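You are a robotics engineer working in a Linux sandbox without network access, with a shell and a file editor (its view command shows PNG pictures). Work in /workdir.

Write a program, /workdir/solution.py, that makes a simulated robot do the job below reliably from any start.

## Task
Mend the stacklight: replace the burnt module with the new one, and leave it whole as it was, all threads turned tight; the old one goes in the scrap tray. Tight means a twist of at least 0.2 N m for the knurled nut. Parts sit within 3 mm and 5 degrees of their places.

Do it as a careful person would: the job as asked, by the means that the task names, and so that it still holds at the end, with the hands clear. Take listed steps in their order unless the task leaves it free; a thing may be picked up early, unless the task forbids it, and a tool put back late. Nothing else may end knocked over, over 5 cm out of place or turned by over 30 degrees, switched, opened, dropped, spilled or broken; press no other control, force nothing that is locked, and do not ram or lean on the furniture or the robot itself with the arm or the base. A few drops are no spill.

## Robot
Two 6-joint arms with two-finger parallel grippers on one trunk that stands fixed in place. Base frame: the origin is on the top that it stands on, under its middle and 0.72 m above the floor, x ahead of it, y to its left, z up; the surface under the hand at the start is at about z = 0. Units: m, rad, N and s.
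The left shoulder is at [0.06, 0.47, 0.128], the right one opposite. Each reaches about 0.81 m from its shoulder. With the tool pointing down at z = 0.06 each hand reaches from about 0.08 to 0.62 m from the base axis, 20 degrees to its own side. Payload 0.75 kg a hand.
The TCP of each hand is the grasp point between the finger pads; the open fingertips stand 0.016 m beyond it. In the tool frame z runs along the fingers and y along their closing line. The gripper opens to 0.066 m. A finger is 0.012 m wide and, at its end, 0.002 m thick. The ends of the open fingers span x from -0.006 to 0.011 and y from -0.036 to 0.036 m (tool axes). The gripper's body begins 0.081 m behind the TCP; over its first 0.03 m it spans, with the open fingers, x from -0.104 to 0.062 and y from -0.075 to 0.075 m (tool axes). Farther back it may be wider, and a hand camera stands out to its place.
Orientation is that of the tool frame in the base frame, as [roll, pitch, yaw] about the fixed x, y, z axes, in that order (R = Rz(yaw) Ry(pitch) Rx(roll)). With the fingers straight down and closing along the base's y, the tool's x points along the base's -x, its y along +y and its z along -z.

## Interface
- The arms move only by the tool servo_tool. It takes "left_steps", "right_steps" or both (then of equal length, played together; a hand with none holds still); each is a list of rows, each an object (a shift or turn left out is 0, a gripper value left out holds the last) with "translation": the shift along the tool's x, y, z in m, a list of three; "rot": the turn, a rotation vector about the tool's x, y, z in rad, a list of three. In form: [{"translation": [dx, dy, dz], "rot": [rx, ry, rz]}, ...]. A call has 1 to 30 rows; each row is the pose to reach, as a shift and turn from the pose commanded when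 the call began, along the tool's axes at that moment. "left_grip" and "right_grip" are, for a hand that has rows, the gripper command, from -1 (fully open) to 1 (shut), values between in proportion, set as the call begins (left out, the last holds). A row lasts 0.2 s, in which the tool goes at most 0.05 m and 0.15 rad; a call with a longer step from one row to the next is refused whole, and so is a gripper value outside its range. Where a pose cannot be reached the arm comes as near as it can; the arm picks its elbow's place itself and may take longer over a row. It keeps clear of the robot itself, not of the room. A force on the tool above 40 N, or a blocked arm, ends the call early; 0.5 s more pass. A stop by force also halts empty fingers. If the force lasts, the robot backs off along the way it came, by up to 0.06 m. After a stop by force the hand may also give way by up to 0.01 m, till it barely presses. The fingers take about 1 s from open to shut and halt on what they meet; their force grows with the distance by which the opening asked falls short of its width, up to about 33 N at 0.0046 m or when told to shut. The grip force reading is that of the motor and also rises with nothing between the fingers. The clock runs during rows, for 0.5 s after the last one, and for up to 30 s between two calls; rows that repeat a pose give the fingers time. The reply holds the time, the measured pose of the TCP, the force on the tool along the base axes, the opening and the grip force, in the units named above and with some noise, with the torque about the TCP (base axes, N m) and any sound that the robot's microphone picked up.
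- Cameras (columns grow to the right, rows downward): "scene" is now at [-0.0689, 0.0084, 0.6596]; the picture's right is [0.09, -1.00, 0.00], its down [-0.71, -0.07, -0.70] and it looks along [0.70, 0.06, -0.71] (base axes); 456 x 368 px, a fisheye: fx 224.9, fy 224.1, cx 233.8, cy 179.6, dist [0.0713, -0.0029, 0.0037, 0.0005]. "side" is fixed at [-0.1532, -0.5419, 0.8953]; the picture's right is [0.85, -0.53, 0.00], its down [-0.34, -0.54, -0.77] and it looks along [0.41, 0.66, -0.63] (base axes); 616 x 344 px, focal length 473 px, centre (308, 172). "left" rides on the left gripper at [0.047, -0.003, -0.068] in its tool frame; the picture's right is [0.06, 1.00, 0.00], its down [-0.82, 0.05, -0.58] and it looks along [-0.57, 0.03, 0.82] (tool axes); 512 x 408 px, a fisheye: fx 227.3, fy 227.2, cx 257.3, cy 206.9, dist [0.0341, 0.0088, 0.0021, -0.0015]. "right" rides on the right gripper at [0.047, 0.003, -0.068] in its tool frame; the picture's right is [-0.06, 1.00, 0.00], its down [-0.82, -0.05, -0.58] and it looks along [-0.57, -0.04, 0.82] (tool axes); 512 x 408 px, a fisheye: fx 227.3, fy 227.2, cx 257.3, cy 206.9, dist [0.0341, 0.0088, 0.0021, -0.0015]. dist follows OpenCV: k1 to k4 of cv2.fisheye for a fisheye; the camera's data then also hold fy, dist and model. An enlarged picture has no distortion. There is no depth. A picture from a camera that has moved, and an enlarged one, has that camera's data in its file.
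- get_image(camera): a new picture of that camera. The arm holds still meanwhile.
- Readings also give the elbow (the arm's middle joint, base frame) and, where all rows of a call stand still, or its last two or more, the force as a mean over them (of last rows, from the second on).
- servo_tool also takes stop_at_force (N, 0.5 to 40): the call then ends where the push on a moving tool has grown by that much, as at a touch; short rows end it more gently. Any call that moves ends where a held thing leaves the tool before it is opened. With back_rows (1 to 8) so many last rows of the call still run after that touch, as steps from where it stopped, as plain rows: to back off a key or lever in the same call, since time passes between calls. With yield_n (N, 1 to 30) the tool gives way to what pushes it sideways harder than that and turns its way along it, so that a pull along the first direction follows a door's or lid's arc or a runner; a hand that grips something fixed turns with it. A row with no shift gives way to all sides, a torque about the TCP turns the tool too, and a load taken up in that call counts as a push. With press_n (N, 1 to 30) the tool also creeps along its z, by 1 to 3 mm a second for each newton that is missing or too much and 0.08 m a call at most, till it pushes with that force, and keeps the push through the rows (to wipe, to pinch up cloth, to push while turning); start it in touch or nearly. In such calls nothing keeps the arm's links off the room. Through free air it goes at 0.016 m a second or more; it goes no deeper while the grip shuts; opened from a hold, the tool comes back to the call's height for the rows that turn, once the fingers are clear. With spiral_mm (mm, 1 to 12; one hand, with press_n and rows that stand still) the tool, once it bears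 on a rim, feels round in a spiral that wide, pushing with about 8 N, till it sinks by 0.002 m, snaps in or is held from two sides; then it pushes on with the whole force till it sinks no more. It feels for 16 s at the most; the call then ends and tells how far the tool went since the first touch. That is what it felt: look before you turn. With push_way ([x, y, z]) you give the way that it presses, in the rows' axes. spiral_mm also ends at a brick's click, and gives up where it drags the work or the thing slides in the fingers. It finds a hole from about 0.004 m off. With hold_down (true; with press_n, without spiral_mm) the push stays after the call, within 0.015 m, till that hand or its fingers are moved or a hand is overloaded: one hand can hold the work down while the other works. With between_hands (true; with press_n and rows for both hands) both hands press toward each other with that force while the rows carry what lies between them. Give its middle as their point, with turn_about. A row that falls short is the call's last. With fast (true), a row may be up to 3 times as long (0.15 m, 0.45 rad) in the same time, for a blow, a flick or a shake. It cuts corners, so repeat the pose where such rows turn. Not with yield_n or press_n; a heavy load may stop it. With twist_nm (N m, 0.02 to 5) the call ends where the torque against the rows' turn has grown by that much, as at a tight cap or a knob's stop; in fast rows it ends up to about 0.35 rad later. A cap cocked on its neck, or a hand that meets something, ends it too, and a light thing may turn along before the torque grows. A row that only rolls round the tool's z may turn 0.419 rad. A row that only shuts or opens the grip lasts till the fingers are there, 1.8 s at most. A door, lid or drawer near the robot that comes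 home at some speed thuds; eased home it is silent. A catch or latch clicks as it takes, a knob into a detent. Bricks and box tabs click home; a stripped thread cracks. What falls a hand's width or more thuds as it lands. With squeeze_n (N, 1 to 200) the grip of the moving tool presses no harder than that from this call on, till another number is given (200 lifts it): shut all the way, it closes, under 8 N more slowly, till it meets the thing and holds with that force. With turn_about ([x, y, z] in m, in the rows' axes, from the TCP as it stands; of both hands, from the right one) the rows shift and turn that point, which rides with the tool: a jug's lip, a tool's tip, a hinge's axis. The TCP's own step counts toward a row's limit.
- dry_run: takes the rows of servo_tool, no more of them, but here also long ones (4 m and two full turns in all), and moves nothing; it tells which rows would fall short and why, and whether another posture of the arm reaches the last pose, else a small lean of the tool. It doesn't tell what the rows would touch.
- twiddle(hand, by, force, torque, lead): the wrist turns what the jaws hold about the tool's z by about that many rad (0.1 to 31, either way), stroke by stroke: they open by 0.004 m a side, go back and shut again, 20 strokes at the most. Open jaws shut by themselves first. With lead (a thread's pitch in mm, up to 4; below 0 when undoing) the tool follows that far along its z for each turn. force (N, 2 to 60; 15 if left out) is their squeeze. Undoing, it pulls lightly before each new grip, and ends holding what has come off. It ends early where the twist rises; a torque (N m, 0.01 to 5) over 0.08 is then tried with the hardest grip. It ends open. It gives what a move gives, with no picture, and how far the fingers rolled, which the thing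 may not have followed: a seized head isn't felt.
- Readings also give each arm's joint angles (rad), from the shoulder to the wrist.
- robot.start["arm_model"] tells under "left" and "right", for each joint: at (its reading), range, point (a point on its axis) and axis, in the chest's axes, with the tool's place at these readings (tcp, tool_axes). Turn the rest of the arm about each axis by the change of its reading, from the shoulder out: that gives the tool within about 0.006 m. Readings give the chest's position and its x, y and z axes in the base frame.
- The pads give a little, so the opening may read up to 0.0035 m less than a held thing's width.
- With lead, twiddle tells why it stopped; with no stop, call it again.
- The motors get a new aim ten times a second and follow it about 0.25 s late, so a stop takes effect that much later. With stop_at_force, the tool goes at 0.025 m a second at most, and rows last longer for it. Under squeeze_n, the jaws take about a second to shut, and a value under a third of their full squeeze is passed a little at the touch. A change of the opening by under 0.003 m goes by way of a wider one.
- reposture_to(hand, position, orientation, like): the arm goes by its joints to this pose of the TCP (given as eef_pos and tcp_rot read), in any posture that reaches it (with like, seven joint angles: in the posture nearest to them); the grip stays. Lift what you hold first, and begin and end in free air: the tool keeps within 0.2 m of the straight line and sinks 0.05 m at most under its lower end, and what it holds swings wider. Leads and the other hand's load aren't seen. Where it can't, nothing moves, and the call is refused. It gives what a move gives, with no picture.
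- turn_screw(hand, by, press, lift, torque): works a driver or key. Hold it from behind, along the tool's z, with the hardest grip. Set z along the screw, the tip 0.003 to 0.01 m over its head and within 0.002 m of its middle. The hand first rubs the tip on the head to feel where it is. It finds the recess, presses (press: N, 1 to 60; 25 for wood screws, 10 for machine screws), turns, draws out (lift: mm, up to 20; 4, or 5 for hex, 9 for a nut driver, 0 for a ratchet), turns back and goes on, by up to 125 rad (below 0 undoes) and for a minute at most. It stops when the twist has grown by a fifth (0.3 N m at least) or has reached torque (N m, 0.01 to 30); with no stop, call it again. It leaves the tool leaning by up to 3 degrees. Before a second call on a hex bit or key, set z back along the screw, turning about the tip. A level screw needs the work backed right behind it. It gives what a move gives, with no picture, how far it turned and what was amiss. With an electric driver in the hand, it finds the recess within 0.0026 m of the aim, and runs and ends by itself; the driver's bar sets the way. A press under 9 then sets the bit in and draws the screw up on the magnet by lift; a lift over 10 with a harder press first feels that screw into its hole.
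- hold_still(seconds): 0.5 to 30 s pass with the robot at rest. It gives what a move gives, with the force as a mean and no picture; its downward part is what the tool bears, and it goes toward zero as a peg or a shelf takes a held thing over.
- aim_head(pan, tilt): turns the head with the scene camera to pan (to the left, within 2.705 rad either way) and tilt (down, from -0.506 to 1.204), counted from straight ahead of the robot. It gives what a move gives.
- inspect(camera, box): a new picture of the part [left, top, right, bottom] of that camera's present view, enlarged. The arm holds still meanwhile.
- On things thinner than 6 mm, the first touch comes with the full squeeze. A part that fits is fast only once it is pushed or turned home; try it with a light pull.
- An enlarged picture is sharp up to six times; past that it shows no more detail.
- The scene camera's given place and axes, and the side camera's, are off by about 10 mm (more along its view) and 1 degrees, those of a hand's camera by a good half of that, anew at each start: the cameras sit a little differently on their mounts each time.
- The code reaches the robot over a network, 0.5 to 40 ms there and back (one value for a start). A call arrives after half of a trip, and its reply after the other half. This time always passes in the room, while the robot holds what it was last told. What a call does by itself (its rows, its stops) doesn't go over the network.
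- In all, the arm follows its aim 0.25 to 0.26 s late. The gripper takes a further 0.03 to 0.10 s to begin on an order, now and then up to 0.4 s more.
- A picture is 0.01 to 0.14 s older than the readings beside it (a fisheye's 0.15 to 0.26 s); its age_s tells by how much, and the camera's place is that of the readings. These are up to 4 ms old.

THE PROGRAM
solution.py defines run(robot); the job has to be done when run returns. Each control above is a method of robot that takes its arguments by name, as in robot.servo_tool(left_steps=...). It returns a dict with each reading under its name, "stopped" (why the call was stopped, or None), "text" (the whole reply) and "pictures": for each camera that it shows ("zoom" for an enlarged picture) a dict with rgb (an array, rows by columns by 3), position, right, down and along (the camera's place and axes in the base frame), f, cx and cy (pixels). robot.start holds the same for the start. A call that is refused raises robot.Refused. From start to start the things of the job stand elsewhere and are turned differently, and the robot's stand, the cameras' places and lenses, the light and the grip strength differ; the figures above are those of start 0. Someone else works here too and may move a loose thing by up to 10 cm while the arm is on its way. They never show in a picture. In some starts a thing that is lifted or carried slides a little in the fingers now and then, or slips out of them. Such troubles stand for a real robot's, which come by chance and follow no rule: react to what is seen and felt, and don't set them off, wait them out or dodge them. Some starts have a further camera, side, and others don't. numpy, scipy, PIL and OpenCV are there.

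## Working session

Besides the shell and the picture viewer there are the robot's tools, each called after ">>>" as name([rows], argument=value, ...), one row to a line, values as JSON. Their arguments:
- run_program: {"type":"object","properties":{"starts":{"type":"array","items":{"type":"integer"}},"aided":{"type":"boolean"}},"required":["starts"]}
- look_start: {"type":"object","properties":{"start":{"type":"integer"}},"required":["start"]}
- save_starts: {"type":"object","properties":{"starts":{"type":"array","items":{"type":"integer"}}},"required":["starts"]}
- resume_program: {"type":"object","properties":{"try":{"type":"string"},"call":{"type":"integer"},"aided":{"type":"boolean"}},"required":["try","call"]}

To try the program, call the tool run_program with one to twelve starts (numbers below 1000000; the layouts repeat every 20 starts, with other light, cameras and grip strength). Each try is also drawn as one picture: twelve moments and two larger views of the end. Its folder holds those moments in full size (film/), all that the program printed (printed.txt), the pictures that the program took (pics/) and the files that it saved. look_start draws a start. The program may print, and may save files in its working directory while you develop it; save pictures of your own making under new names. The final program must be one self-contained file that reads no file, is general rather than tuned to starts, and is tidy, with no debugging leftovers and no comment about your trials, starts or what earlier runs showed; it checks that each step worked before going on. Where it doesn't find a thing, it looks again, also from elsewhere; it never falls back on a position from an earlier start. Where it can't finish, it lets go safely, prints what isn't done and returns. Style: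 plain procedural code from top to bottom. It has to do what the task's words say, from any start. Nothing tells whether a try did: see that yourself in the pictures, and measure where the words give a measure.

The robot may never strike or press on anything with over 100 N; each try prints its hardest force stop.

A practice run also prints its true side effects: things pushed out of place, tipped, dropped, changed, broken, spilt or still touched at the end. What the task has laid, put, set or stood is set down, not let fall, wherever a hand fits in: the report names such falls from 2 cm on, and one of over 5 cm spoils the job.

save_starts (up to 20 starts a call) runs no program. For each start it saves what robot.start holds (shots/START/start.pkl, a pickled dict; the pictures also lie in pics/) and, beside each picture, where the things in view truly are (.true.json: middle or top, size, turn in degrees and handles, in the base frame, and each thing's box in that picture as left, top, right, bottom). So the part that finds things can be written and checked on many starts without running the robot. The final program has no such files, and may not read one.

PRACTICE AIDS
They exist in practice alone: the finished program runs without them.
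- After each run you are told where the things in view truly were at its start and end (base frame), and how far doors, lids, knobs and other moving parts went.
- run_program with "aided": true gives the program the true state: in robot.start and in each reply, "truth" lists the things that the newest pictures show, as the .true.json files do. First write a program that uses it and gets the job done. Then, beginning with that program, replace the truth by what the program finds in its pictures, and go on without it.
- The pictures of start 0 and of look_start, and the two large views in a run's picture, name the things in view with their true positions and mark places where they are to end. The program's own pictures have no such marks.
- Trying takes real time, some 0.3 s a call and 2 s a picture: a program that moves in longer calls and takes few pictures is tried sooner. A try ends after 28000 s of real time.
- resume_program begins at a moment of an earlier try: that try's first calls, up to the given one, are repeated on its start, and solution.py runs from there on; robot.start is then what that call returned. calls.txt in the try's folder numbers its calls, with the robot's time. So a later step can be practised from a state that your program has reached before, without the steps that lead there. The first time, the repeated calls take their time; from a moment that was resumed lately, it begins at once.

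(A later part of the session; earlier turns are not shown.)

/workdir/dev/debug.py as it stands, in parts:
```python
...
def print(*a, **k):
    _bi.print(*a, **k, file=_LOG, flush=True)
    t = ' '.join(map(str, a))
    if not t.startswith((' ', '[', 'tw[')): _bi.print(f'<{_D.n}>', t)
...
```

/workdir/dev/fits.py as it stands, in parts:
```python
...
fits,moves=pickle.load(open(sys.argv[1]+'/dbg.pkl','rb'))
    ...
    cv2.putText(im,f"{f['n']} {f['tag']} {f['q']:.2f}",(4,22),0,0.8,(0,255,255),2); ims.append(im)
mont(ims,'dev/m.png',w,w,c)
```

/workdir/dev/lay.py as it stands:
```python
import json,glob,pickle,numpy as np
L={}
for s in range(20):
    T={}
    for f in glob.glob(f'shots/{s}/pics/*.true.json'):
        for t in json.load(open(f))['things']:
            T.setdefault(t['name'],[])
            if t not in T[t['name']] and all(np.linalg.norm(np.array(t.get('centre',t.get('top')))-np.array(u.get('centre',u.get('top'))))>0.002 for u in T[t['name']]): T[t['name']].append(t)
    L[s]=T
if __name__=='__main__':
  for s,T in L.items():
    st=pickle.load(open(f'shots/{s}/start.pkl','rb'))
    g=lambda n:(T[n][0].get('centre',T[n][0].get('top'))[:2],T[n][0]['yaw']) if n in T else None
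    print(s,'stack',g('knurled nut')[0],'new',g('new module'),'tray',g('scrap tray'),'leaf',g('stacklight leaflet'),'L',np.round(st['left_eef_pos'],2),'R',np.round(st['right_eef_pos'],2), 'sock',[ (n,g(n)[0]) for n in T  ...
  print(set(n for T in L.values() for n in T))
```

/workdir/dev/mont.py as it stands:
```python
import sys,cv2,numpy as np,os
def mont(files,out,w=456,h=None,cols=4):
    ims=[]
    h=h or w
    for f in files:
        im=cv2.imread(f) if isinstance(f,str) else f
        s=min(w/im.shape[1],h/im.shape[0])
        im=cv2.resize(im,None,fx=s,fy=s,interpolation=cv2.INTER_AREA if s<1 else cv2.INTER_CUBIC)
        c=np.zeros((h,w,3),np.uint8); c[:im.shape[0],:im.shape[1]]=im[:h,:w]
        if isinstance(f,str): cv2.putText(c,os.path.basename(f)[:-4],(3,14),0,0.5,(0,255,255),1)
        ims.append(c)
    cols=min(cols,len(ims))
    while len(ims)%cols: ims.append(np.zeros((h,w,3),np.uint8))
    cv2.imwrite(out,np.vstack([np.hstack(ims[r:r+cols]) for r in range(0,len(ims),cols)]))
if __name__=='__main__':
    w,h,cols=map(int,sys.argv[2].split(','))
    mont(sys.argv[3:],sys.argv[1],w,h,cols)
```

```bash
cd /workdir && cat dev/moves.py; python3 dev/moves.py runs/023_start1 409 428; head -14 runs/023_start1/log.txt | cut -c1-200; grep -n "lower" runs/023_start1/log.txt | cut -c1-150 | tail -14
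```

```text
import pickle,sys,numpy as np
from scipy.spatial.transform import Rotation as Rot
np.set_printoptions(precision=1,suppress=True,linewidth=200)
fits,moves=pickle.load(open(sys.argv[1]+'/dbg.pkl','rb')); a,b=int(sys.argv[2]),int(sys.argv[3]); last={}
for n,t,h,k,row,g,p,r,F,T,w,q,*gf in moves:
    R=Rot.from_euler('xyz',r).as_matrix(); p=np.array(p)
    if a<=n<=b and h in last:
        p0,R0=last[h]; print(n,f'{t:.1f}',h[0],k,'cmd',R0@row['translation']*1e3,'got',(p-p0)*1e3,'p',p*1e3,'F',np.array(F),'Tz %.2f'%(np.array(T)@R[:,2]),'q6',q[6],'w',w,*gf,'' if g is None else f'grip {g:.1f}')
    last[h]=p,R
409 466.4 l 13 cmd [  10.6 -159.8  183. ] got [  10.9 -156.7  185.3] p [261.7 235.2 257.5] F [-4.7  5.4 -3.4] Tz 0.04 q6 -0.197 w 0.0527 33.3 
412 468.7 l 2 cmd [  1.3  -4.2 -13.4] got [ 2.1 -6.4 -8.9] p [263.8 228.8 248.6] F [ 0.2 -0.4  4.4] Tz -0.02 q6 -0.209 w 0.0527 32.9 
413 469.4 l 1 cmd [-0.7  1.6 -2.1] got [-0.7  0.5 -4.2] p [263.1 229.3 244.4] F [ 1.4 -2.3  4.1] Tz -0.02 q6 -0.213 w 0.0527 32.7 
414 470.2 l 1 cmd [-0.1  1.  -2.1] got [-0.5  0.6 -3.7] p [262.6 229.9 240.7] F [ 2.7 -5.5  4.2] Tz -0.02 q6 -0.213 w 0.0527 33.3 
415 470.9 l 1 cmd [ 0.4  0.3 -2. ] got [ 1.   0.3 -1.6] p [263.6 230.2 239.1] F [ 1.9 -4.8  4.6] Tz -0.03 q6 -0.216 w 0.0527 33.2 
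416 471.6 l 1 cmd [-0.4 -0.  -2. ] got [ 0.   0.3 -2.3] p [263.6 230.5 236.8] F [ 2.9 -3.5  5. ] Tz 0.02 q6 -0.216 w 0.0527 32.7 
417 472.4 l 1 cmd [-0.4 -0.4 -2. ] got [ 0.   0.1 -1.5] p [263.6 230.6 235.3] F [ 3.2 -3.8  3. ] Tz 0.00 q6 -0.216 w 0.0527 33.1 
418 473.1 l 1 cmd [-0.4 -0.5 -2. ] got [ 0.2 -0.3 -1.5] p [263.8 230.3 233.8] F [ 2.5 -2.3  4. ] Tz 0.01 q6 -0.216 w 0.0527 33.1 
419 473.9 l 1 cmd [-0.5 -0.3 -2. ] got [-0.5 -0.6 -1.9] p [263.3 229.7 231.9] F [ 2.9 -1.8  4.9] Tz 0.05 q6 -0.215 w 0.0527 32.6 
420 474.6 l 1 cmd [-0.1  0.1 -2. ] got [-0.7  0.2 -1.6] p [262.6 229.9 230.3] F [ 5.  -3.8  7.4] Tz 0.01 q6 -0.215 w 0.0527 32.9 
421 475.3 l 1 cmd [ 0.5 -0.2 -2. ] got [-0.1  0.8 -1.4] p [262.5 230.7 228.9] F [ 3.1 -1.   3.7] Tz 0.02 q6 -0.215 w 0.0527 32.8 
422 476.1 l 1 cmd [ 0.5 -0.9 -1.9] got [-0.1  0.  -1.1] p [262.4 230.7 227.8] F [-0.8  2.1  5.7] Tz 0.00 q6 -0.215 w 0.0527 32.4 
423 476.8 l 1 cmd [ 0.6 -0.9 -1.6] got [ 0.3 -0.2 -1. ] p [262.7 230.5 226.8] F [-1.9  5.2  5.4] Tz -0.00 q6 -0.215 w 0.0527 32.7 
424 477.5 l 1 cmd [ 0.4 -0.8 -1. ] got [ 0.5  0.  -1.3] p [263.2 230.5 225.5] F [-2.7  5.4  7. ] Tz 0.02 q6 -0.211 w 0.0527 33.3 
425 478.5 l 2 cmd [-0.7  0.2 -9.1] got [-0.1  0.  -9. ] p [263.1 230.5 216.5] F [-1.   3.2  5.9] Tz 0.08 q6 -0.211 w 0.0527 33.0 
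426 479.2 l 1 cmd [ 0.  -0.1 -2. ] got [ 0.1  0.  -1.8] p [263.2 230.5 214.7] F [-2.6  4.9  6.3] Tz -0.01 q6 -0.211 w 0.0527 33.4 
427 479.9 l 1 cmd [ 0.  -0.1 -2. ] got [ 0.   0.  -0.2] p [263.2 230.5 214.5] F [-1.7  4.4 10.8] Tz 0.02 q6 -0.211 w 0.0527 32.9 
428 480.7 l 1 cmd [ 0.  -0.1 -2. ] got [ 0.1  0.  -0.2] p [263.3 230.5 214.3] F [-2.3  5.9 16. ] Tz 0.01 q6 -0.211 w 0.0527 32.8 
[0] t=0.0 find_stacklight
[6] t=3.1 choose_worker
   -> left [-60.   0.]
   camera left [ 5.  -2.4 -6.5] 1.0
   [11] look nut q=0.99 d=[-15.4 -22.2  -0.5] tilt=[-0.1  3.6] hand=[-13.  -22.8  54.3] true [0.266, 0.24, 0.21] yaw -90.0 tilt 0 err [ -3.4 -10.2  -0.5]
   upright [-0.48  3.43] 0.85
   [16] look nut q=0.77 d=[-1.1  1.4  0.3] tilt=[-0.   2.9] hand=[ 5.9 -2.7 30.8] true [0.266, 0.24, 0.21] yaw -90.0 tilt 0 err [-4.5 -8.8 -0.2]
   upright [-0.66  3.57] 0.73
   [21] look nut q=0.76 d=[ 0.4  0.4 -0.1] tilt=[0.2 3.5] hand=[-0.1  0.4 25. ] true [0.266, 0.24, 0.21] yaw -90.0 tilt 0 err [-4.1 -8.4 -0.3]
   upright [-0.55  3.46] 0.78
   -> scene_error [-0.0101 -0.0234  0.    ] nut [0.2619 0.2316 0.2207]
[23] t=24.8 unscrew
[23] t=24.8 stroke_span
   -> [-2.600000000000001, 3.0000000000000013]
70:   [246-251] lower f0=4.2 lead=0.0 off=[0.1 0.2 0.4] F=[0.9, 0.0, 4.9]
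73:   [260-268] lower f0=4.0 lead=1.3 off=[-0.4  0.1 14.8] F=[0.8, -1.9, 13.0]
77:   [278-283] lower f0=4.6 lead=0.0 off=[0.8 0.5 0.2] F=[-0.3, 0.8, 5.6]
80:   [290-299] lower f0=2.8 lead=0.0 off=[0.2 0.  0.2] F=[3.4, -4.4, 3.6]
81:   [301-306] lower f0=3.8 lead=1.4 off=[ 0.7  2.1 10.1] F=[-0.6, 1.6, 9.3]
86:   [318-325] lower f0=4.4 lead=0.0 off=[ 0.5  0.1 -0. ] F=[0.3, -0.6, 5.1]
89:   [332-341] lower f0=4.1 lead=0.0 off=[-0.1  0.6  0.2] F=[-0.1, 0.6, 4.6]
90:   [343-348] lower f0=5.1 lead=1.8 off=[0.4 2.3 9.8] F=[-1.1, 3.8, 11.5]
95:   [360-365] lower f0=4.4 lead=0.0 off=[ 0.7  0.2 -0.6] F=[0.6, 0.2, 5.1]
98:   [372-382] lower f0=3.9 lead=0.0 off=[-0.1  1.  -0.5] F=[0.3, 1.8, 4.9]
99:   [384-390] lower f0=6.1 lead=3.7 off=[0.6 1.8 8.3] F=[-3.3, 8.6, 15.9]
104:   [402-406] lower f0=4.9 lead=0.0 off=[ 0.5  0.3 -0.4] F=[0.3, 0.6, 5.3]
107:   [413-424] lower f0=4.4 lead=0.0 off=[ 0.   1.  -0.7] F=[-2.7, 5.4, 7.0]
108:   [426-428] lower f0=5.9 lead=3.6 off=[ 0.8  1.  15.8] F=[-2.3, 5.9, 16.0]
```

```bash
cd /workdir && python3 dev/moves.py runs/023_start4 516 538;  head -14 runs/023_start4/log.txt | cut -c1-200; grep "look nut" runs/023_start4/log.txt | cut -c1-200 | tail -12
```

```text
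516 585.5 l 1 cmd [ 0.6  0.8 -4. ] got [-0.3  0.1 -4.1] p [158.8 279.9  42.2] F [-0.1 -0.5  4.7] Tz -0.02 q6 0.012 w 0.0658 0.1 
517 586.3 l 1 cmd [ 0.5  0.8 -4. ] got [-0.2  1.5 -4.1] p [158.6 281.4  38.1] F [-0.9 -0.8  5.7] Tz -0.02 q6 0.007 w 0.0658 0.1 
518 587.0 l 1 cmd [ 0.6 -0.4 -4. ] got [ 0.2 -0.7 -3. ] p [158.8 280.7  35.1] F [ 0.2 -1.6  4.9] Tz -0.04 q6 0.007 w 0.0658 0.0 
519 587.7 l 1 cmd [ 0.4  0.2 -4. ] got [ 0.9  0.8 -4.2] p [159.7 281.5  30.9] F [ 0.  -1.3  5.3] Tz -0.02 q6 0.002 w 0.0658 0.0 
520 588.5 l 1 cmd [-0.3 -0.4 -4. ] got [-0.3  0.2 -4.4] p [159.4 281.7  26.5] F [-0.8 -0.8  5.1] Tz 0.01 q6 0.002 w 0.0658 0.0 
521 589.2 l 1 cmd [-0.1 -0.5 -1.3] got [ 0.1  0.  -0.9] p [159.5 281.7  25.6] F [ 1.  -1.7  4.8] Tz -0.03 q6 0.002 w 0.0658 0.2 
522 590.5 l 1 cmd [0. 0. 0.] got [-0.1  0.  -1.3] p [159.4 281.7  24.3] F [ 0.4 -3.2  2.8] Tz 0.00 q6 0.002 w 0.0243 33.0 grip 1.0
523 592.0 l 5 cmd [-1.   0.5 60. ] got [-2.1  3.4 52.5] p [157.3 285.1  76.8] F [-0.1 -0.8 -7.6] Tz 0.03 q6 0.002 w 0.0243 32.7 
524 595.1 l 12 cmd [ 103.3 -144.7  180.8] got [ 102.  -145.8  185.2] p [259.3 139.3 262. ] F [-4.9  8.9 -7.7] Tz -0.00 q6 -0.017 w 0.0243 33.6 
527 598.0 l 1 cmd [  2.1   3.4 -10.1] got [ 2.8  1.6 -5.9] p [262.1 140.9 256.1] F [ 0.7 -2.4  3.9] Tz -0.00 q6 -0.017 w 0.0243 33.1 
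528 598.7 l 1 cmd [-0.3  1.6 -2. ] got [ 0.3  1.2 -5.5] p [262.4 142.1 250.6] F [ 4.2 -5.8  4.7] Tz 0.03 q6 -0.019 w 0.0243 32.7 
529 599.5 l 1 cmd [-0.5  0.5 -2. ] got [ 0.3  0.7 -3.1] p [262.7 142.8 247.5] F [ 3.5 -7.   5.4] Tz -0.01 q6 -0.021 w 0.0243 32.9 
530 600.2 l 1 cmd [-0.7 -0.1 -2. ] got [-0.2  0.2 -2.2] p [262.5 143.  245.3] F [ 4.1 -8.1  3.3] Tz -0.00 q6 -0.021 w 0.0243 33.1 
531 600.9 l 1 cmd [-0.5 -0.3 -2. ] got [ 0.4 -0.5 -0.5] p [262.9 142.5 244.8] F [ 4.7 -6.3  4.5] Tz -0.01 q6 -0.021 w 0.0243 33.3 
532 601.6 l 1 cmd [-0.8  0.1 -2. ] got [ 0.   0.3 -3. ] p [262.9 142.8 241.8] F [ 5.8 -7.7  3.5] Tz 0.04 q6 -0.021 w 0.0243 33.2 
533 602.4 l 1 cmd [-0.8 -0.2 -2. ] got [-0.1  0.  -2.5] p [262.8 142.8 239.3] F [ 4.1 -7.6  4.5] Tz -0.00 q6 -0.021 w 0.0243 33.2 
534 603.1 l 1 cmd [-0.7 -0.2 -2. ] got [-0.3  0.2 -1.9] p [262.5 143.  237.4] F [ 6.5 -9.7  6.9] Tz 0.02 q6 -0.019 w 0.0243 33.3 
535 603.8 l 1 cmd [-0.  0. -2.] got [-0.1  0.1 -0.1] p [262.4 143.1 237.3] F [ 6.5 -9.3  8.7] Tz 0.01 q6 -0.017 w 0.0243 33.3 
536 604.5 l 1 cmd [ 0.  0. -2.] got [-0.2  0.2  0. ] p [262.2 143.3 237.3] F [ 6.5 -9.9 10.3] Tz -0.01 q6 -0.017 w 0.0243 33.0 
537 605.3 l 1 cmd [ 0. -0. -2.] got [ 0.   0.1 -0.1] p [262.2 143.4 237.2] F [ 6.1 -9.6 11.5] Tz 0.00 q6 -0.017 w 0.0243 33.1 
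538 606.0 l 1 cmd [ 0. -0. -2.] got [0.  0.2 0.1] p [262.2 143.6 237.3] F [ 6.  -9.3 13.7] Tz 0.00 q6 -0.017 w 0.0243 33.2 
[0] t=0.0 find_stacklight
[6] t=3.5 choose_worker
   -> left [-60.   0.]
   camera left [-8.2 -2.   6. ] 1.0
   [11] look nut q=0.90 d=[12.2  4.8  0.6] tilt=[-1.8 -1.5] hand=[-2.8 13.9 51.9] true [0.266, 0.14, 0.21] yaw -90.0 tilt 0 err [-2.8 -0.2  0.6]
   upright [-0.07  0.17] 0.86
   [16] look nut q=0.82 d=[0.3 0.3 0.3] tilt=[-0.1  0.2] hand=[ 0.1  1.6 31.3] true [0.266, 0.14, 0.21] yaw -90.0 tilt 0 err [-2.5  0.2  0.9]
   upright [-0.16  0.25] 0.83
   [21] look nut q=0.66 d=[ 0.5 -0.7 -1. ] tilt=[-0.2  0.3] hand=[-1.1  0.3 24.9] true [0.266, 0.14, 0.21] yaw -90.0 tilt 0 err [-1.9 -0.5 -0.1]
   upright [-0.01  0.04] 0.85
   -> scene_error [0.0131 0.0075 0.    ] nut [0.2641 0.1395 0.2209]
[23] t=24.7 unscrew
[23] t=24.7 stroke_span
   -> [-2.700000000000001, 2.800000000000001]
   [38] look nut q=0.91 d=[ 0.5  0.5 -3. ] tilt=[-0.  -0.3] hand=[1.1 0.3 4.4] true [0.266, 0.14, 0.21] yaw -90.0 tilt 0 err [-2.   0.6 -2.1]
   [45] look nut q=0.92 d=[ 0.3 -0.   1.2] tilt=[-0.  -0.4] hand=[1.1 1.7 3.7] true [0.266, 0.14, 0.211] yaw -135.0 tilt 0 err [-1.7  0.6 -2. ]
   [52] look nut q=0.94 d=[-0.2 -0.   0.7] tilt=[-0.  -0.2] hand=[0.7 2.2 3.8] true [0.266, 0.14, 0.212] yaw 175.0 tilt 0 err [-1.9  0.6 -2.2]
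   [59] look nut q=0.91 d=[0.1 0.  0.9] tilt=[-0.  -0.3] hand=[0.6 1.1 3.7] true [0.266, 0.14, 0.212] yaw 126.0 tilt 0 err [-1.8  0.6 -1.3]
   [66] look nut q=0.94 d=[-0.1  0.2  0.5] tilt=[-0.  -0.2] hand=[-0.1  1.6  3.4] true [0.266, 0.14, 0.213] yaw 82.0 tilt 0 err [-1.9  0.8 -1.8]
   [73] look nut q=0.94 d=[ 0.1 -0.2  1.4] tilt=[-0.  -0.3] hand=[1.  1.5 1.5] true [0.266, 0.14, 0.214] yaw 33.0 tilt 0 err [-1.8  0.6 -1.4]
   [79] look nut q=0.90 d=[-0.1 -0.1  0.7] tilt=[-0.  -0.3] hand=[0.5 1.4 1.5] true [0.266, 0.14, 0.215] yaw -11.0 tilt 0 err [-1.9  0.5 -1.7]
   [87] look nut q=0.67 d=[0.5 0.9 0.2] tilt=[-0.1  0.4] hand=[-0.1  0.1  1.5] true [0.265, 0.142, 0.255] yaw -63.0 tilt 0 err [-1.5  1.1 -1.8]
   [92] look nut q=0.65 d=[-0.3  0.5 -0.1] tilt=[-0.4  0.2] hand=[0.  0.1 1.4] true [0.163, 0.28, 0.071] yaw 135.0 tilt 1 err [-0.9 -2.2 -1.4]
   [512] look nut q=0.93 d=[-1.3  0.6 -1.6] tilt=[ 0.7 -0.5] hand=[ 4.2 -1.9 69.2] true [0.161, 0.281, 0.011] yaw 134.0 tilt 0 err [-1.3 -1.4 -1.6]
   [515] look nut q=0.69 d=[-0.4  1.4  2.6] tilt=[ 0.6 -0.7] hand=[ 0.2  1.  22.9] true [0.161, 0.281, 0.011] yaw 134.0 tilt 0 err [-1.7 -0.1  1.1]
   [526] look nut q=0.79 d=[ 2.  -2.3 -1.1] tilt=[0.1 1.1] hand=[-3.8  0.2  4.4] true [0.263, 0.138, 0.249] yaw 136.0 tilt 1 err [-1.4 -1.6 -1.6]
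```

```bash
cd /workdir && grep -n -B7 -A16 "left the fingers" runs/023_start4/log.txt | cut -c1-200; grep -B5 -A8 "no longer" runs/023_start2/log.txt | cut -c1-200; python3 dev/lay.py | cut -c1-110
```

```text
67-   [232-239] lower f0=3.9 lead=2.8 off=[-0.  -0.  18.2] F=[2.0, -7.9, 10.8]
68-[241] t=275.8 pick_up burnt module
69-   camera right [ 3.1 -0.1  2. ] 0.97
70-   [248] look burnt module q=0.97 d=[-1.7  1.6  1.1] tilt=[ 2.  -0.9] hand=[11.5 -0.9 58.5] true [0.165, -0.017, 0.016] yaw -108.0 tilt 0 err [-2.7  0.6 -0.7]
71-   [251] look burnt module q=0.96 d=[ 0.5 -0.2  0.1] tilt=[ 2.1 -0.5] hand=[-0.3 -2.2 29. ] true [0.165, -0.017, 0.016] yaw -108.0 tilt 0 err [-2.2  0.4 -0.6]
72-   [252-259] lower f0=3.8 lead=0.0 off=[ 0.3  0.2 -0.4] F=[-0.2, 1.8, 3.4]
73-   [261] t=302.6 STOP stopped in row 5 (right hand): the held thing left the tool; the commanded pose is now the measured one []
74:Setback: the burnt module left the fingers.
75-[261] t=302.6 regain_footing burnt module
76-   [267] look burnt module q=0.25 REJECT d=[-3.6  4.1 -8.8] tilt=[0. 0.] hand=[  0.6  -0.8 130.6] true [0.161, -0.025, 0.016] yaw -103.0 tilt 0 err [ 99.4 168.6  93.1]
77-[267] t=313.7 pick_up burnt module
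78-   [272] look burnt module q=0.97 d=[-9.4 -3.3 -1.6] tilt=[2.1 0.6] hand=[ 3.7 -9.5 69.7] true [0.161, -0.025, 0.016] yaw -103.0 tilt 0 err [-3.4  0.7 -1.6]
79-   [275] look burnt module q=0.96 d=[ 1.3 -0.6  1.1] tilt=[ 2.  -0.8] hand=[-2.7 -3.1 26.3] true [0.161, -0.025, 0.016] yaw -103.0 tilt 0 err [-2.2  0.1 -0.5]
80-   [276-281] lower f0=4.1 lead=0.0 off=[-0.7 -0.2  0.3] F=[0.2, 2.1, 3.7]
81-[283] t=335.6 scrap right burnt module
82-   [293] look burnt module q=0.88 d=[-0.4  0.3  1.6] tilt=[-0.2  0. ] hand=[1.9 0.4 2.8] true [0.342, -0.023, 0.097] yaw 26.0 tilt 1 err [-1.8  1.3 -0.6]
83-   [295-303] lower f0=3.6 lead=2.5 off=[ 0.3  1.5 20. ] F=[4.0, 4.5, 10.6]
84-[307] t=369.1 pick_up new module
85-   [311] look new module q=0.85 d=[-0.4 -1.4 -1.2] tilt=[-0.5 -0.5] hand=[38.2 -3.1 57.1] true [0.21, 0.098, 0.016] yaw 39.0 tilt 0 err [-1.4 -0.4 -1.2]
86-   [314] look new module q=0.86 d=[ 0.5  0.2 -0.2] tilt=[-0.3 -0.1] hand=[15.1  1.8 28.1] true [0.21, 0.098, 0.016] yaw 39.0 tilt 0 err [-0.9 -0.2 -1.4]
87-   [315-321] lower f0=3.9 lead=0.0 off=[-0.1 -0.7  0.4] F=[-0.5, -1.1, 3.2]
88-[323] t=389.1 park left new module
89-   [328] look new module q=0.87 d=[ 0.3  0.5 -0.2] tilt=[-0.1  0.7] hand=[-0.5  0.1  7.5] true [0.355, 0.369, 0.078] yaw 26.0 tilt 1 err [0.6 0.2 0.6]
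90-   [330-337] lower f0=4.6 lead=5.9 off=[ 3.5 -0.7 20.1] F=[-3.4, 0.2, 14.0]
   [261] look new module q=0.76 d=[ 0.7 -0.5  0.2] tilt=[-0.7  1. ] hand=[-1.8 -0.3  5.8] true [0.14, 0.105, 0.076] yaw 6.0 tilt 2 err [ 4.  -5.8 -1.6]
   [263-270] lower f0=3.7 lead=5.6 off=[-0.1  2.  20.2] F=[-0.1, -1.4, 9.2]
[272] t=313.3 pick_up new module
   [278] look new module q=0.95 d=[-3.8 -6.8 -0.9] tilt=[0.2 0.6] hand=[-0.7 12.5 64.8] true [0.135, 0.109, 0.016] yaw 6.0 tilt 0 err [ 1.2 -1.8 -0.9]
   [281] look new module q=0.86 REJECT d=[-1.5  0.7  0.3] tilt=[-0.   0.2] hand=[-0.4 -5.1 27.7] true [0.135, 0.109, 0.016] yaw 6.0 tilt 0 err [-0.3 -1.1 -0.5]
Setback: the new module is no longer under the hand.
[281] t=333.1 regain_footing new module
[282] t=334.4 pick_up new module
   [286] look new module q=1.00 d=[ 2.  -3.1  0.2] tilt=[-0.9  0.9] hand=[ 5.7  1.3 60.1] true [0.135, 0.109, 0.016] yaw 6.0 tilt 0 err [ 1.  -1.1  0.2]
   [289] look new module q=0.99 d=[-0.7  0.5 -0.2] tilt=[-0.7  0.8] hand=[ 0.4  0.5 33.5] true [0.135, 0.109, 0.016] yaw 6.0 tilt 0 err [ 0.3 -0.7  0. ]
   [290-297] lower f0=3.4 lead=0.0 off=[-0.8 -0.1  0. ] F=[0.4, -1.5, 4.5]
[299] t=350.1 thread_on new module
   [303] look new module q=0.85 d=[-0.4 -0.6  1. ] tilt=[-1.9 -0.7] hand=[ 3.  -0.2  3.3] true [0.263, 0.14, 0.258] yaw 173.0 tilt 1 err [ 1.  -0.7 -0.5]
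   [305-311] lower f0=4.4 lead=0.0 off=[ 0.3  0.1 -0.4] F=[6.1, -9.7, 5.5]
0 stack [0.266, 0.14] new ([0.15, 0.075], 59.0) tray ([0.341, -0.015], -90.0) leaf ([0.559, 0.063], -90.0) L [
1 stack [0.266, 0.24] new ([0.301, 0.299], -46.0) tray ([0.341, 0.085], -90.0) leaf ([0.58, 0.278], -88.0) L [
2 stack [0.266, 0.14] new ([0.322, 0.098], 20.0) tray ([0.192, -0.009], 148.0) leaf ([0.568, 0.115], -77.0) L 
3 stack [0.266, 0.14] new ([0.118, 0.053], 31.0) tray ([0.274, -0.011], 11.0) leaf ([0.473, 0.12], -86.0) L [0
4 stack [0.266, 0.14] new ([0.21, 0.098], 39.0) tray ([0.341, -0.015], -90.0) leaf ([0.571, 0.11], -82.0) L [0
5 stack [0.266, 0.24] new ([0.17, 0.055], 20.0) tray ([0.317, 0.122], 180.0) leaf ([0.546, 0.359], -96.0) L [0
6 stack [0.266, 0.14] new ([0.289, 0.237], 167.0) tray ([0.341, -0.015], -90.0) leaf ([0.53, 0.2], -96.0) L [0
7 stack [0.266, 0.14] new ([0.17, 0.174], -106.0) tray ([0.341, -0.015], -90.0) leaf ([0.548, 0.085], -87.0) L
8 stack [0.316, 0.24] new ([0.184, 0.086], -101.0) tray ([0.391, 0.085], -90.0) leaf None L [0.24 0.34 0.37] R
9 stack [0.316, -0.01] new ([0.394, 0.034], 146.0) tray ([0.258, -0.129], 88.0) leaf ([0.593, -0.034], -77.0) 
10 stack [0.316, 0.14] new ([0.266, 0.197], -20.0) tray ([0.292, -0.009], -49.0) leaf ([0.594, 0.132], -111.0)
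11 stack [0.266, 0.14] new ([0.404, 0.161], 88.0) tray ([0.341, -0.015], -90.0) leaf ([0.586, 0.109], -91.0) L
12 stack [0.266, 0.14] new ([0.17, 0.109], -1.0) tray ([0.341, -0.015], -90.0) leaf ([0.6, 0.126], -94.0) L [0
13 stack [0.316, 0.14] new ([0.265, 0.065], -127.0) tray ([0.391, -0.015], -90.0) leaf ([0.578, 0.109], -87.0)
14 stack [0.266, 0.14] new ([0.206, 0.08], 126.0) tray ([0.341, -0.015], -90.0) leaf ([0.544, 0.246], -98.0) L
15 stack [0.266, 0.19] new ([0.198, 0.198], -143.0) tray ([0.325, 0.077], 4.0) leaf ([0.52, 0.129], -90.0) L [
16 stack [0.316, 0.14] new ([0.225, -0.056], 43.0) tray ([0.391, -0.015], -90.0) leaf ([0.584, 0.131], -93.0) 
17 stack [0.266, 0.14] new ([0.164, 0.092], -70.0) tray ([0.341, -0.015], -90.0) leaf ([0.554, 0.146], -103.0)
18 stack [0.266, 0.14] new ([0.131, 0.017], -179.0) tray ([0.341, -0.015], -90.0) leaf ([0.562, 0.245], -89.0)
19 stack [0.266, 0.19] new ([0.181, -0.028], -177.0) tray ([0.341, 0.035], -90.0) leaf ([0.558, 0.304], -78.0)
{'socket', 'knurled nut', 'thumb nut', 'stacklight leaflet', 'red module', 'buzzer module', 'ring gear', 'new 
```

```bash
cd /workdir && cat > solution.py <<'EOF'
import numpy as np
def show(r):
    print(round(r['t'],1), r['left_eef_pos'], r['left_force'], r['left_grip_width'], r['stopped'], [l for l in r['text'].split('\n') if l and not l.startswith(('left_', 'right_', 'chest', 'head', 't:', 'stop'))])
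    for t in r.get('truth') or []:
        if t['name'] in ('knurled nut','stacklight cover'): print('   ', t['name'], t['centre'], t['tilt'])
def run(robot):
    show(robot.start)
    r = robot.get_image(camera='left'); show(r)
    r = robot.servo_tool(left_steps=[{}]*3, press_n=6, spiral_mm=4); show(r)
    r = robot.hold_still(seconds=0.6); show(r)
    r = robot.get_image(camera='left'); show(r)
EOF
```

```text
(no output)
```

>>> resume_program(try="023_start4", call=534, aided=true)

```text
start 4: the program crashed; ended at 603 s after 1 calls; force stops 0; side effects: tw nut is still touched; picture: runs/024_start4/film.png
truly, at the start (base frame, m): green module middle [0.266, 0.14, 0.086], turned -90.0 degrees; new module middle [0.21, 0.098, 0.016], turned 39.0 degrees; red module middle [0.266, 0.14, 0.15], turned -90.0 degrees; buzzer module middle [0.266, 0.14, 0.177], turned -90.0 degrees; stacklight cover middle [0.266, 0.14, 0.193], turned -90.0 degrees; knurled nut middle [0.266, 0.14, 0.21], turned -90.0 degrees; burnt module middle [0.266, 0.14, 0.118], turned -90.0 degrees; scrap tray top [0.341, -0.015, 0.004], turned -90.0 degrees; thumb nut middle [0.216, -0.43, 0.011], turned -90.0 degrees; flanged bush middle [0.241, -0.348, 0.018], turned -90.0 degrees; flanged bush middle [0.241, -0.292, 0.018], turned -90.0 degrees; ring gear middle [0.386, -0.27, 0.012], turned -90.0 degrees; gear set leaflet middle [0.615, -0.49, 0.133], turned -90.0 degrees; flanged bush middle [0.241, -0.236, 0.018], turned -90.0 degrees; stacklight leaflet middle [0.571, 0.11, 0.133], turned -82.0 degrees; flanged bush middle [0.241, -0.18, 0.018], turned -90.0 degrees
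truly, at the end (base frame, m): green module middle [0.266, 0.14, 0.086], turned -90.0 degrees; new module middle [0.266, 0.14, 0.118], turned -87.0 degrees; red module middle [0.266, 0.14, 0.15], turned -119.0 degrees; buzzer module middle [0.266, 0.14, 0.177], turned -90.0 degrees; stacklight cover middle [0.265, 0.141, 0.194], turned -72.0 degrees; knurled nut middle [0.265, 0.143, 0.224], turned 143.0 degrees; burnt module middle [0.176, -0.015, 0.016], turned -115.0 degrees; scrap tray top [0.341, -0.015, 0.004], turned -90.0 degrees; scrap tray middle [0.341, -0.015, 0.018], turned -90.0 degrees; thumb nut middle [0.216, -0.43, 0.011], turned -90.0 degrees; socket middle [0.016, 0.08, 0.014], turned -96.0 degrees; stacklight leaflet middle [0.571, 0.11, 0.133], turned -82.0 degrees; flanged bush middle [0.241, -0.348, 0.018], turned -90.0 degrees; flanged bush middle [0.241, -0.292, 0.018], turned -90.0 degrees; ring gear middle [0.386, -0.27, 0.012], turned -90.0 degrees; gear set leaflet middle [0.615, -0.49, 0.133], turned -90.0 degrees
603.2 [0.262, 0.1433, 0.2375] [6.9, -9.8, 7.1] 0.0248 None ["left joints allow a turn about the tool's z of: [2.967, -2.967]"]
    stacklight cover [0.265, 0.141, 0.194] 0
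    knurled nut [0.265, 0.143, 0.224] 1
Traceback (most recent call last):
  File "solution.py", line 8, in run
    r = robot.get_image(camera='left'); show(r)
                                        ~~~~^^^
  File "solution.py", line 3, in show
    print(round(r['t'],1), r['left_eef_pos'], r['left_force'], r['left_grip_width'], r['stopped'], [l for l in r['text'].split('\n') if l and not l.startswith(('left_', 'right_', 'chest', 'head', 't:', 'stop'))])
                ~^^^^^
KeyError: 't'
```

>>> resume_program(try="023_start1", call=427, aided=true)

```text
start 1: the program crashed; ended at 481 s after 1 calls; force stops 0; side effects: tw cover is still touched; picture: runs/025_start1/film.png
truly, at the start (base frame, m): green module middle [0.266, 0.24, 0.086], turned -90.0 degrees; new module middle [0.301, 0.299, 0.016], turned -46.0 degrees; red module middle [0.266, 0.24, 0.15], turned -90.0 degrees; buzzer module middle [0.266, 0.24, 0.177], turned -90.0 degrees; stacklight cover middle [0.266, 0.24, 0.193], turned -90.0 degrees; knurled nut middle [0.266, 0.24, 0.21], turned -90.0 degrees; burnt module middle [0.266, 0.24, 0.118], turned -90.0 degrees; scrap tray top [0.341, 0.085, 0.004], turned -90.0 degrees; thumb nut middle [0.216, -0.33, 0.011], turned -90.0 degrees; flanged bush middle [0.241, -0.248, 0.018], turned -90.0 degrees; gear set leaflet middle [0.615, -0.39, 0.133], turned -90.0 degrees; stacklight leaflet middle [0.58, 0.278, 0.133], turned -88.0 degrees; flanged bush middle [0.241, -0.192, 0.018], turned -90.0 degrees; ring gear middle [0.386, -0.17, 0.012], turned -90.0 degrees; scrap tray middle [0.341, 0.085, 0.018], turned -90.0 degrees
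truly, at the end (base frame, m): green module middle [0.266, 0.24, 0.086], turned -90.0 degrees; new module middle [0.266, 0.239, 0.118], turned 118.0 degrees; red module middle [0.266, 0.239, 0.15], turned -119.0 degrees; buzzer module middle [0.266, 0.239, 0.177], turned -89.0 degrees; stacklight cover middle [0.267, 0.239, 0.2], turned -89.0 degrees; knurled nut middle [0.109, 0.281, 0.011], turned 154.0 degrees; burnt module middle [0.347, 0.085, 0.02], turned -84.0 degrees; scrap tray top [0.341, 0.085, 0.004], turned -90.0 degrees; scrap tray middle [0.341, 0.085, 0.018], turned -90.0 degrees; socket middle [0.016, 0.18, 0.014], turned -96.0 degrees; stacklight leaflet middle [0.58, 0.278, 0.133], turned -88.0 degrees; thumb nut middle [0.216, -0.33, 0.011], turned -90.0 degrees; flanged bush middle [0.241, -0.08, 0.018], turned -90.0 degrees; flanged bush middle [0.241, -0.248, 0.018], turned -90.0 degrees; gear set leaflet middle [0.615, -0.39, 0.133], turned -90.0 degrees; flanged bush middle [0.241, -0.136, 0.018], turned -90.0 degrees
480.7 [0.2631, 0.2308, 0.213] [-3.1, 6.7, 6.9] 0.0528 None ["left joints allow a turn about the tool's z of: [2.793, -3.142]"]
    stacklight cover [0.267, 0.239, 0.2] 5
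    knurled nut [0.109, 0.281, 0.011] 0
Traceback (most recent call last):
  File "solution.py", line 8, in run
    r = robot.get_image(camera='left'); show(r)
                                        ~~~~^^^
  File "solution.py", line 3, in show
    print(round(r['t'],1), r['left_eef_pos'], r['left_force'], r['left_grip_width'], r['stopped'], [l for l in r['text'].split('\n') if l and not l.startswith(('left_', 'right_', 'chest', 'head', 't:', 'stop'))])
                ~^^^^^
KeyError: 't'
```

```bash
cd /workdir && cat > solution.py <<'EOF'
import numpy as np
def show(r):
    if 't' in r: print(round(r['t'],1), r['left_eef_pos'], r['left_force'], r['left_grip_width'], r['stopped'], [l for l in r['text'].split('\n') if l and not l.startswith(('left', 'right', 'chest', 'head', 't:', 'stop'))])
    else:
      for t in r.get('truth') or []:
        if t['name'] in ('knurled nut','stacklight cover'): print('   ', t['name'], t['centre'], t['tilt'])
def run(robot):
    show(robot.start)
    r = robot.get_image(camera='left'); show(r)
    r = robot.servo_tool(left_steps=[{}]*3, press_n=6, spiral_mm=4); show(r)
    r = robot.hold_still(seconds=0.6); show(r)
    r = robot.get_image(camera='left'); show(r)
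EOF
```

```text
(no output)
```

>>> resume_program(try="023_start4", call=534, aided=true)

```text
start 4: the program ran to its end; ended at 611 s after 4 calls; force stops 0; side effects: tw nut is still touched; picture: runs/026_start4/film.png
truly, at the start (base frame, m): green module middle [0.266, 0.14, 0.086], turned -90.0 degrees; new module middle [0.21, 0.098, 0.016], turned 39.0 degrees; red module middle [0.266, 0.14, 0.15], turned -90.0 degrees; buzzer module middle [0.266, 0.14, 0.177], turned -90.0 degrees; stacklight cover middle [0.266, 0.14, 0.193], turned -90.0 degrees; knurled nut middle [0.266, 0.14, 0.21], turned -90.0 degrees; burnt module middle [0.266, 0.14, 0.118], turned -90.0 degrees; scrap tray top [0.341, -0.015, 0.004], turned -90.0 degrees; thumb nut middle [0.216, -0.43, 0.011], turned -90.0 degrees; flanged bush middle [0.241, -0.348, 0.018], turned -90.0 degrees; flanged bush middle [0.241, -0.292, 0.018], turned -90.0 degrees; ring gear middle [0.386, -0.27, 0.012], turned -90.0 degrees; gear set leaflet middle [0.615, -0.49, 0.133], turned -90.0 degrees; flanged bush middle [0.241, -0.236, 0.018], turned -90.0 degrees; stacklight leaflet middle [0.571, 0.11, 0.133], turned -82.0 degrees; flanged bush middle [0.241, -0.18, 0.018], turned -90.0 degrees
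truly, at the end (base frame, m): green module middle [0.266, 0.14, 0.086], turned -90.0 degrees; new module middle [0.266, 0.14, 0.118], turned -87.0 degrees; red module middle [0.266, 0.14, 0.15], turned -119.0 degrees; buzzer module middle [0.266, 0.14, 0.177], turned -90.0 degrees; stacklight cover middle [0.265, 0.141, 0.194], turned -72.0 degrees; knurled nut middle [0.266, 0.14, 0.216], turned 142.0 degrees; burnt module middle [0.176, -0.015, 0.016], turned -115.0 degrees; scrap tray top [0.341, -0.015, 0.004], turned -90.0 degrees; scrap tray middle [0.341, -0.015, 0.018], turned -90.0 degrees; thumb nut middle [0.216, -0.43, 0.011], turned -90.0 degrees; socket middle [0.016, 0.08, 0.014], turned -96.0 degrees; stacklight leaflet middle [0.571, 0.11, 0.133], turned -82.0 degrees; flanged bush middle [0.241, -0.348, 0.018], turned -90.0 degrees; flanged bush middle [0.241, -0.292, 0.018], turned -90.0 degrees; ring gear middle [0.386, -0.27, 0.012], turned -90.0 degrees; flanged bush middle [0.241, -0.18, 0.018], turned -90.0 degrees
603.2 [0.262, 0.1433, 0.2375] [6.9, -9.8, 7.1] 0.0248 None []
    stacklight cover [0.265, 0.141, 0.194] 0
    knurled nut [0.265, 0.143, 0.224] 1
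610.0 [0.2633, 0.1404, 0.2294] [0.3, -0.1, 2.4] 0.0248 stopped in row 3 (left hand): it sank and bears again, or is held from two sides; the commanded pose is now the measured one ['the left tool went since the first touch: [0.0013, -0.0029, -0.0081]']
611.1 [0.2633, 0.1404, 0.2294] [0.4, -0.3, 1.2] 0.0248 None []
    stacklight cover [0.265, 0.141, 0.194] 0
    knurled nut [0.266, 0.14, 0.216] 0
```

>>> resume_program(try="023_start1", call=427, aided=true)

```text
start 1: the program ran to its end; ended at 488 s after 4 calls; force stops 0; side effects: tw cover is still touched; picture: runs/027_start1/film.png
truly, at the start (base frame, m): green module middle [0.266, 0.24, 0.086], turned -90.0 degrees; new module middle [0.301, 0.299, 0.016], turned -46.0 degrees; red module middle [0.266, 0.24, 0.15], turned -90.0 degrees; buzzer module middle [0.266, 0.24, 0.177], turned -90.0 degrees; stacklight cover middle [0.266, 0.24, 0.193], turned -90.0 degrees; knurled nut middle [0.266, 0.24, 0.21], turned -90.0 degrees; burnt module middle [0.266, 0.24, 0.118], turned -90.0 degrees; scrap tray top [0.341, 0.085, 0.004], turned -90.0 degrees; thumb nut middle [0.216, -0.33, 0.011], turned -90.0 degrees; flanged bush middle [0.241, -0.248, 0.018], turned -90.0 degrees; gear set leaflet middle [0.615, -0.39, 0.133], turned -90.0 degrees; stacklight leaflet middle [0.58, 0.278, 0.133], turned -88.0 degrees; flanged bush middle [0.241, -0.192, 0.018], turned -90.0 degrees; ring gear middle [0.386, -0.17, 0.012], turned -90.0 degrees; scrap tray middle [0.341, 0.085, 0.018], turned -90.0 degrees
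truly, at the end (base frame, m): green module middle [0.266, 0.24, 0.086], turned -90.0 degrees; new module middle [0.266, 0.239, 0.118], turned 118.0 degrees; red module middle [0.266, 0.239, 0.15], turned -119.0 degrees; buzzer module middle [0.266, 0.239, 0.177], turned -89.0 degrees; stacklight cover middle [0.267, 0.239, 0.194], turned -89.0 degrees; knurled nut middle [0.109, 0.281, 0.011], turned 154.0 degrees; burnt module middle [0.347, 0.085, 0.02], turned -84.0 degrees; scrap tray top [0.341, 0.085, 0.004], turned -90.0 degrees; scrap tray middle [0.341, 0.085, 0.018], turned -90.0 degrees; socket middle [0.016, 0.18, 0.014], turned -96.0 degrees; stacklight leaflet middle [0.58, 0.278, 0.133], turned -88.0 degrees; thumb nut middle [0.216, -0.33, 0.011], turned -90.0 degrees; flanged bush middle [0.241, -0.08, 0.018], turned -90.0 degrees; flanged bush middle [0.241, -0.248, 0.018], turned -90.0 degrees; gear set leaflet middle [0.615, -0.39, 0.133], turned -90.0 degrees; flanged bush middle [0.241, -0.136, 0.018], turned -90.0 degrees
480.7 [0.2631, 0.2308, 0.213] [-3.1, 6.7, 6.9] 0.0528 None []
    stacklight cover [0.267, 0.239, 0.2] 5
    knurled nut [0.109, 0.281, 0.011] 0
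487.1 [0.263, 0.2311, 0.2066] [0.9, -1.3, 2.6] 0.0528 stopped in row 3 (left hand): it sank and bears again, or is held from two sides; the commanded pose is now the measured one ['the left tool went since the first touch: [0.0, -0.0001, -0.0023]']
488.2 [0.263, 0.2311, 0.2067] [1.4, -1.9, 1.6] 0.0528 None []
    stacklight cover [0.267, 0.239, 0.194] 0
    knurled nut [0.109, 0.281, 0.011] 0
```

```bash
cd /workdir && cat dev/fits.py; python3 - <<'EOF'
from dev.load import *
for run in ('runs/018_start0','runs/019_start3'):
    print(run,[(f['n'],round(f['q'],2),f['truth'] and f['truth'].get('tilt')) for f in fits(run) if f['tag']=='nut' and f['n']>400])
F=[f for f in fits('runs/018_start0') if f['n'] in (457,460)]+[f for f in fits('runs/019_start3') if f['tag']=='nut' and f['n']>420][:6]+[f for f in fits('runs/023_start4') if f['n'] in (512,515,526,21)]
ims=[cv2.resize(cv2.imdecode(f['png'],1),(380,380)) for f in F]
for f,i in zip(F,ims): cv2.putText(i,str(f['n']),(5,20),0,0.6,(0,0,255),2)
while len(ims)%4: ims.append(ims[0]*0)
cv2.imwrite('dev/m.png',np.vstack([np.hstack(ims[i:i+4]) for i in range(0,len(ims),4)]))
EOF
```

```text
import pickle,sys,cv2,numpy as np
from mont import mont
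fits,moves=pickle.load(open(sys.argv[1]+'/dbg.pkl','rb'))
w,c=map(int,sys.argv[2].split(',')); sel=sys.argv[3:]; ims=[]
for f in fits:
    if sel and not any(s==str(f['n']) or (not s.isdigit() and s in f['tag']) for s in sel): continue
    im=cv2.imdecode(f['png'],1)[:,:,::-1].copy()
    for u in f['uv']:
        if np.all(abs(u)<5000): cv2.circle(im,tuple(np.round(u*16).astype(int)),18,(255,0,255),-1,cv2.LINE_AA,4)
    cv2.putText(im,f"{f['n']} {f['tag']} {f['q']:.2f}",(4,22),0,0.8,(0,255,255),2); ims.append(im)
mont(ims,'dev/m.png',w,w,c)
runs/018_start0 [(437, 0.97, 0), (440, 0.8, 0), (453, 0.11, 180), (457, 0.77, 180), (460, 0.53, 180), (471, 0.3, 179), (473, 0.42, 179), (476, 0.37, 179), (478, 0.48, 179), (481, 0.37, 179), (483, 0.45, 179), (486, 0.31, 179), (488, 0.51, 179), (512, 0.17, 180), (515, 0.14, 180), (523, 0.35, 180), (531, 0.26, 180), (539, 0.26, 180), (542, 0.39, 180)]
runs/019_start3 [(407, 0.89, 0), (410, 0.7, 0), (423, 0.14, 90), (427, 0.36, 90), (436, 0.29, 90), (442, 0.48, 90), (447, 0.36, 90)]
```

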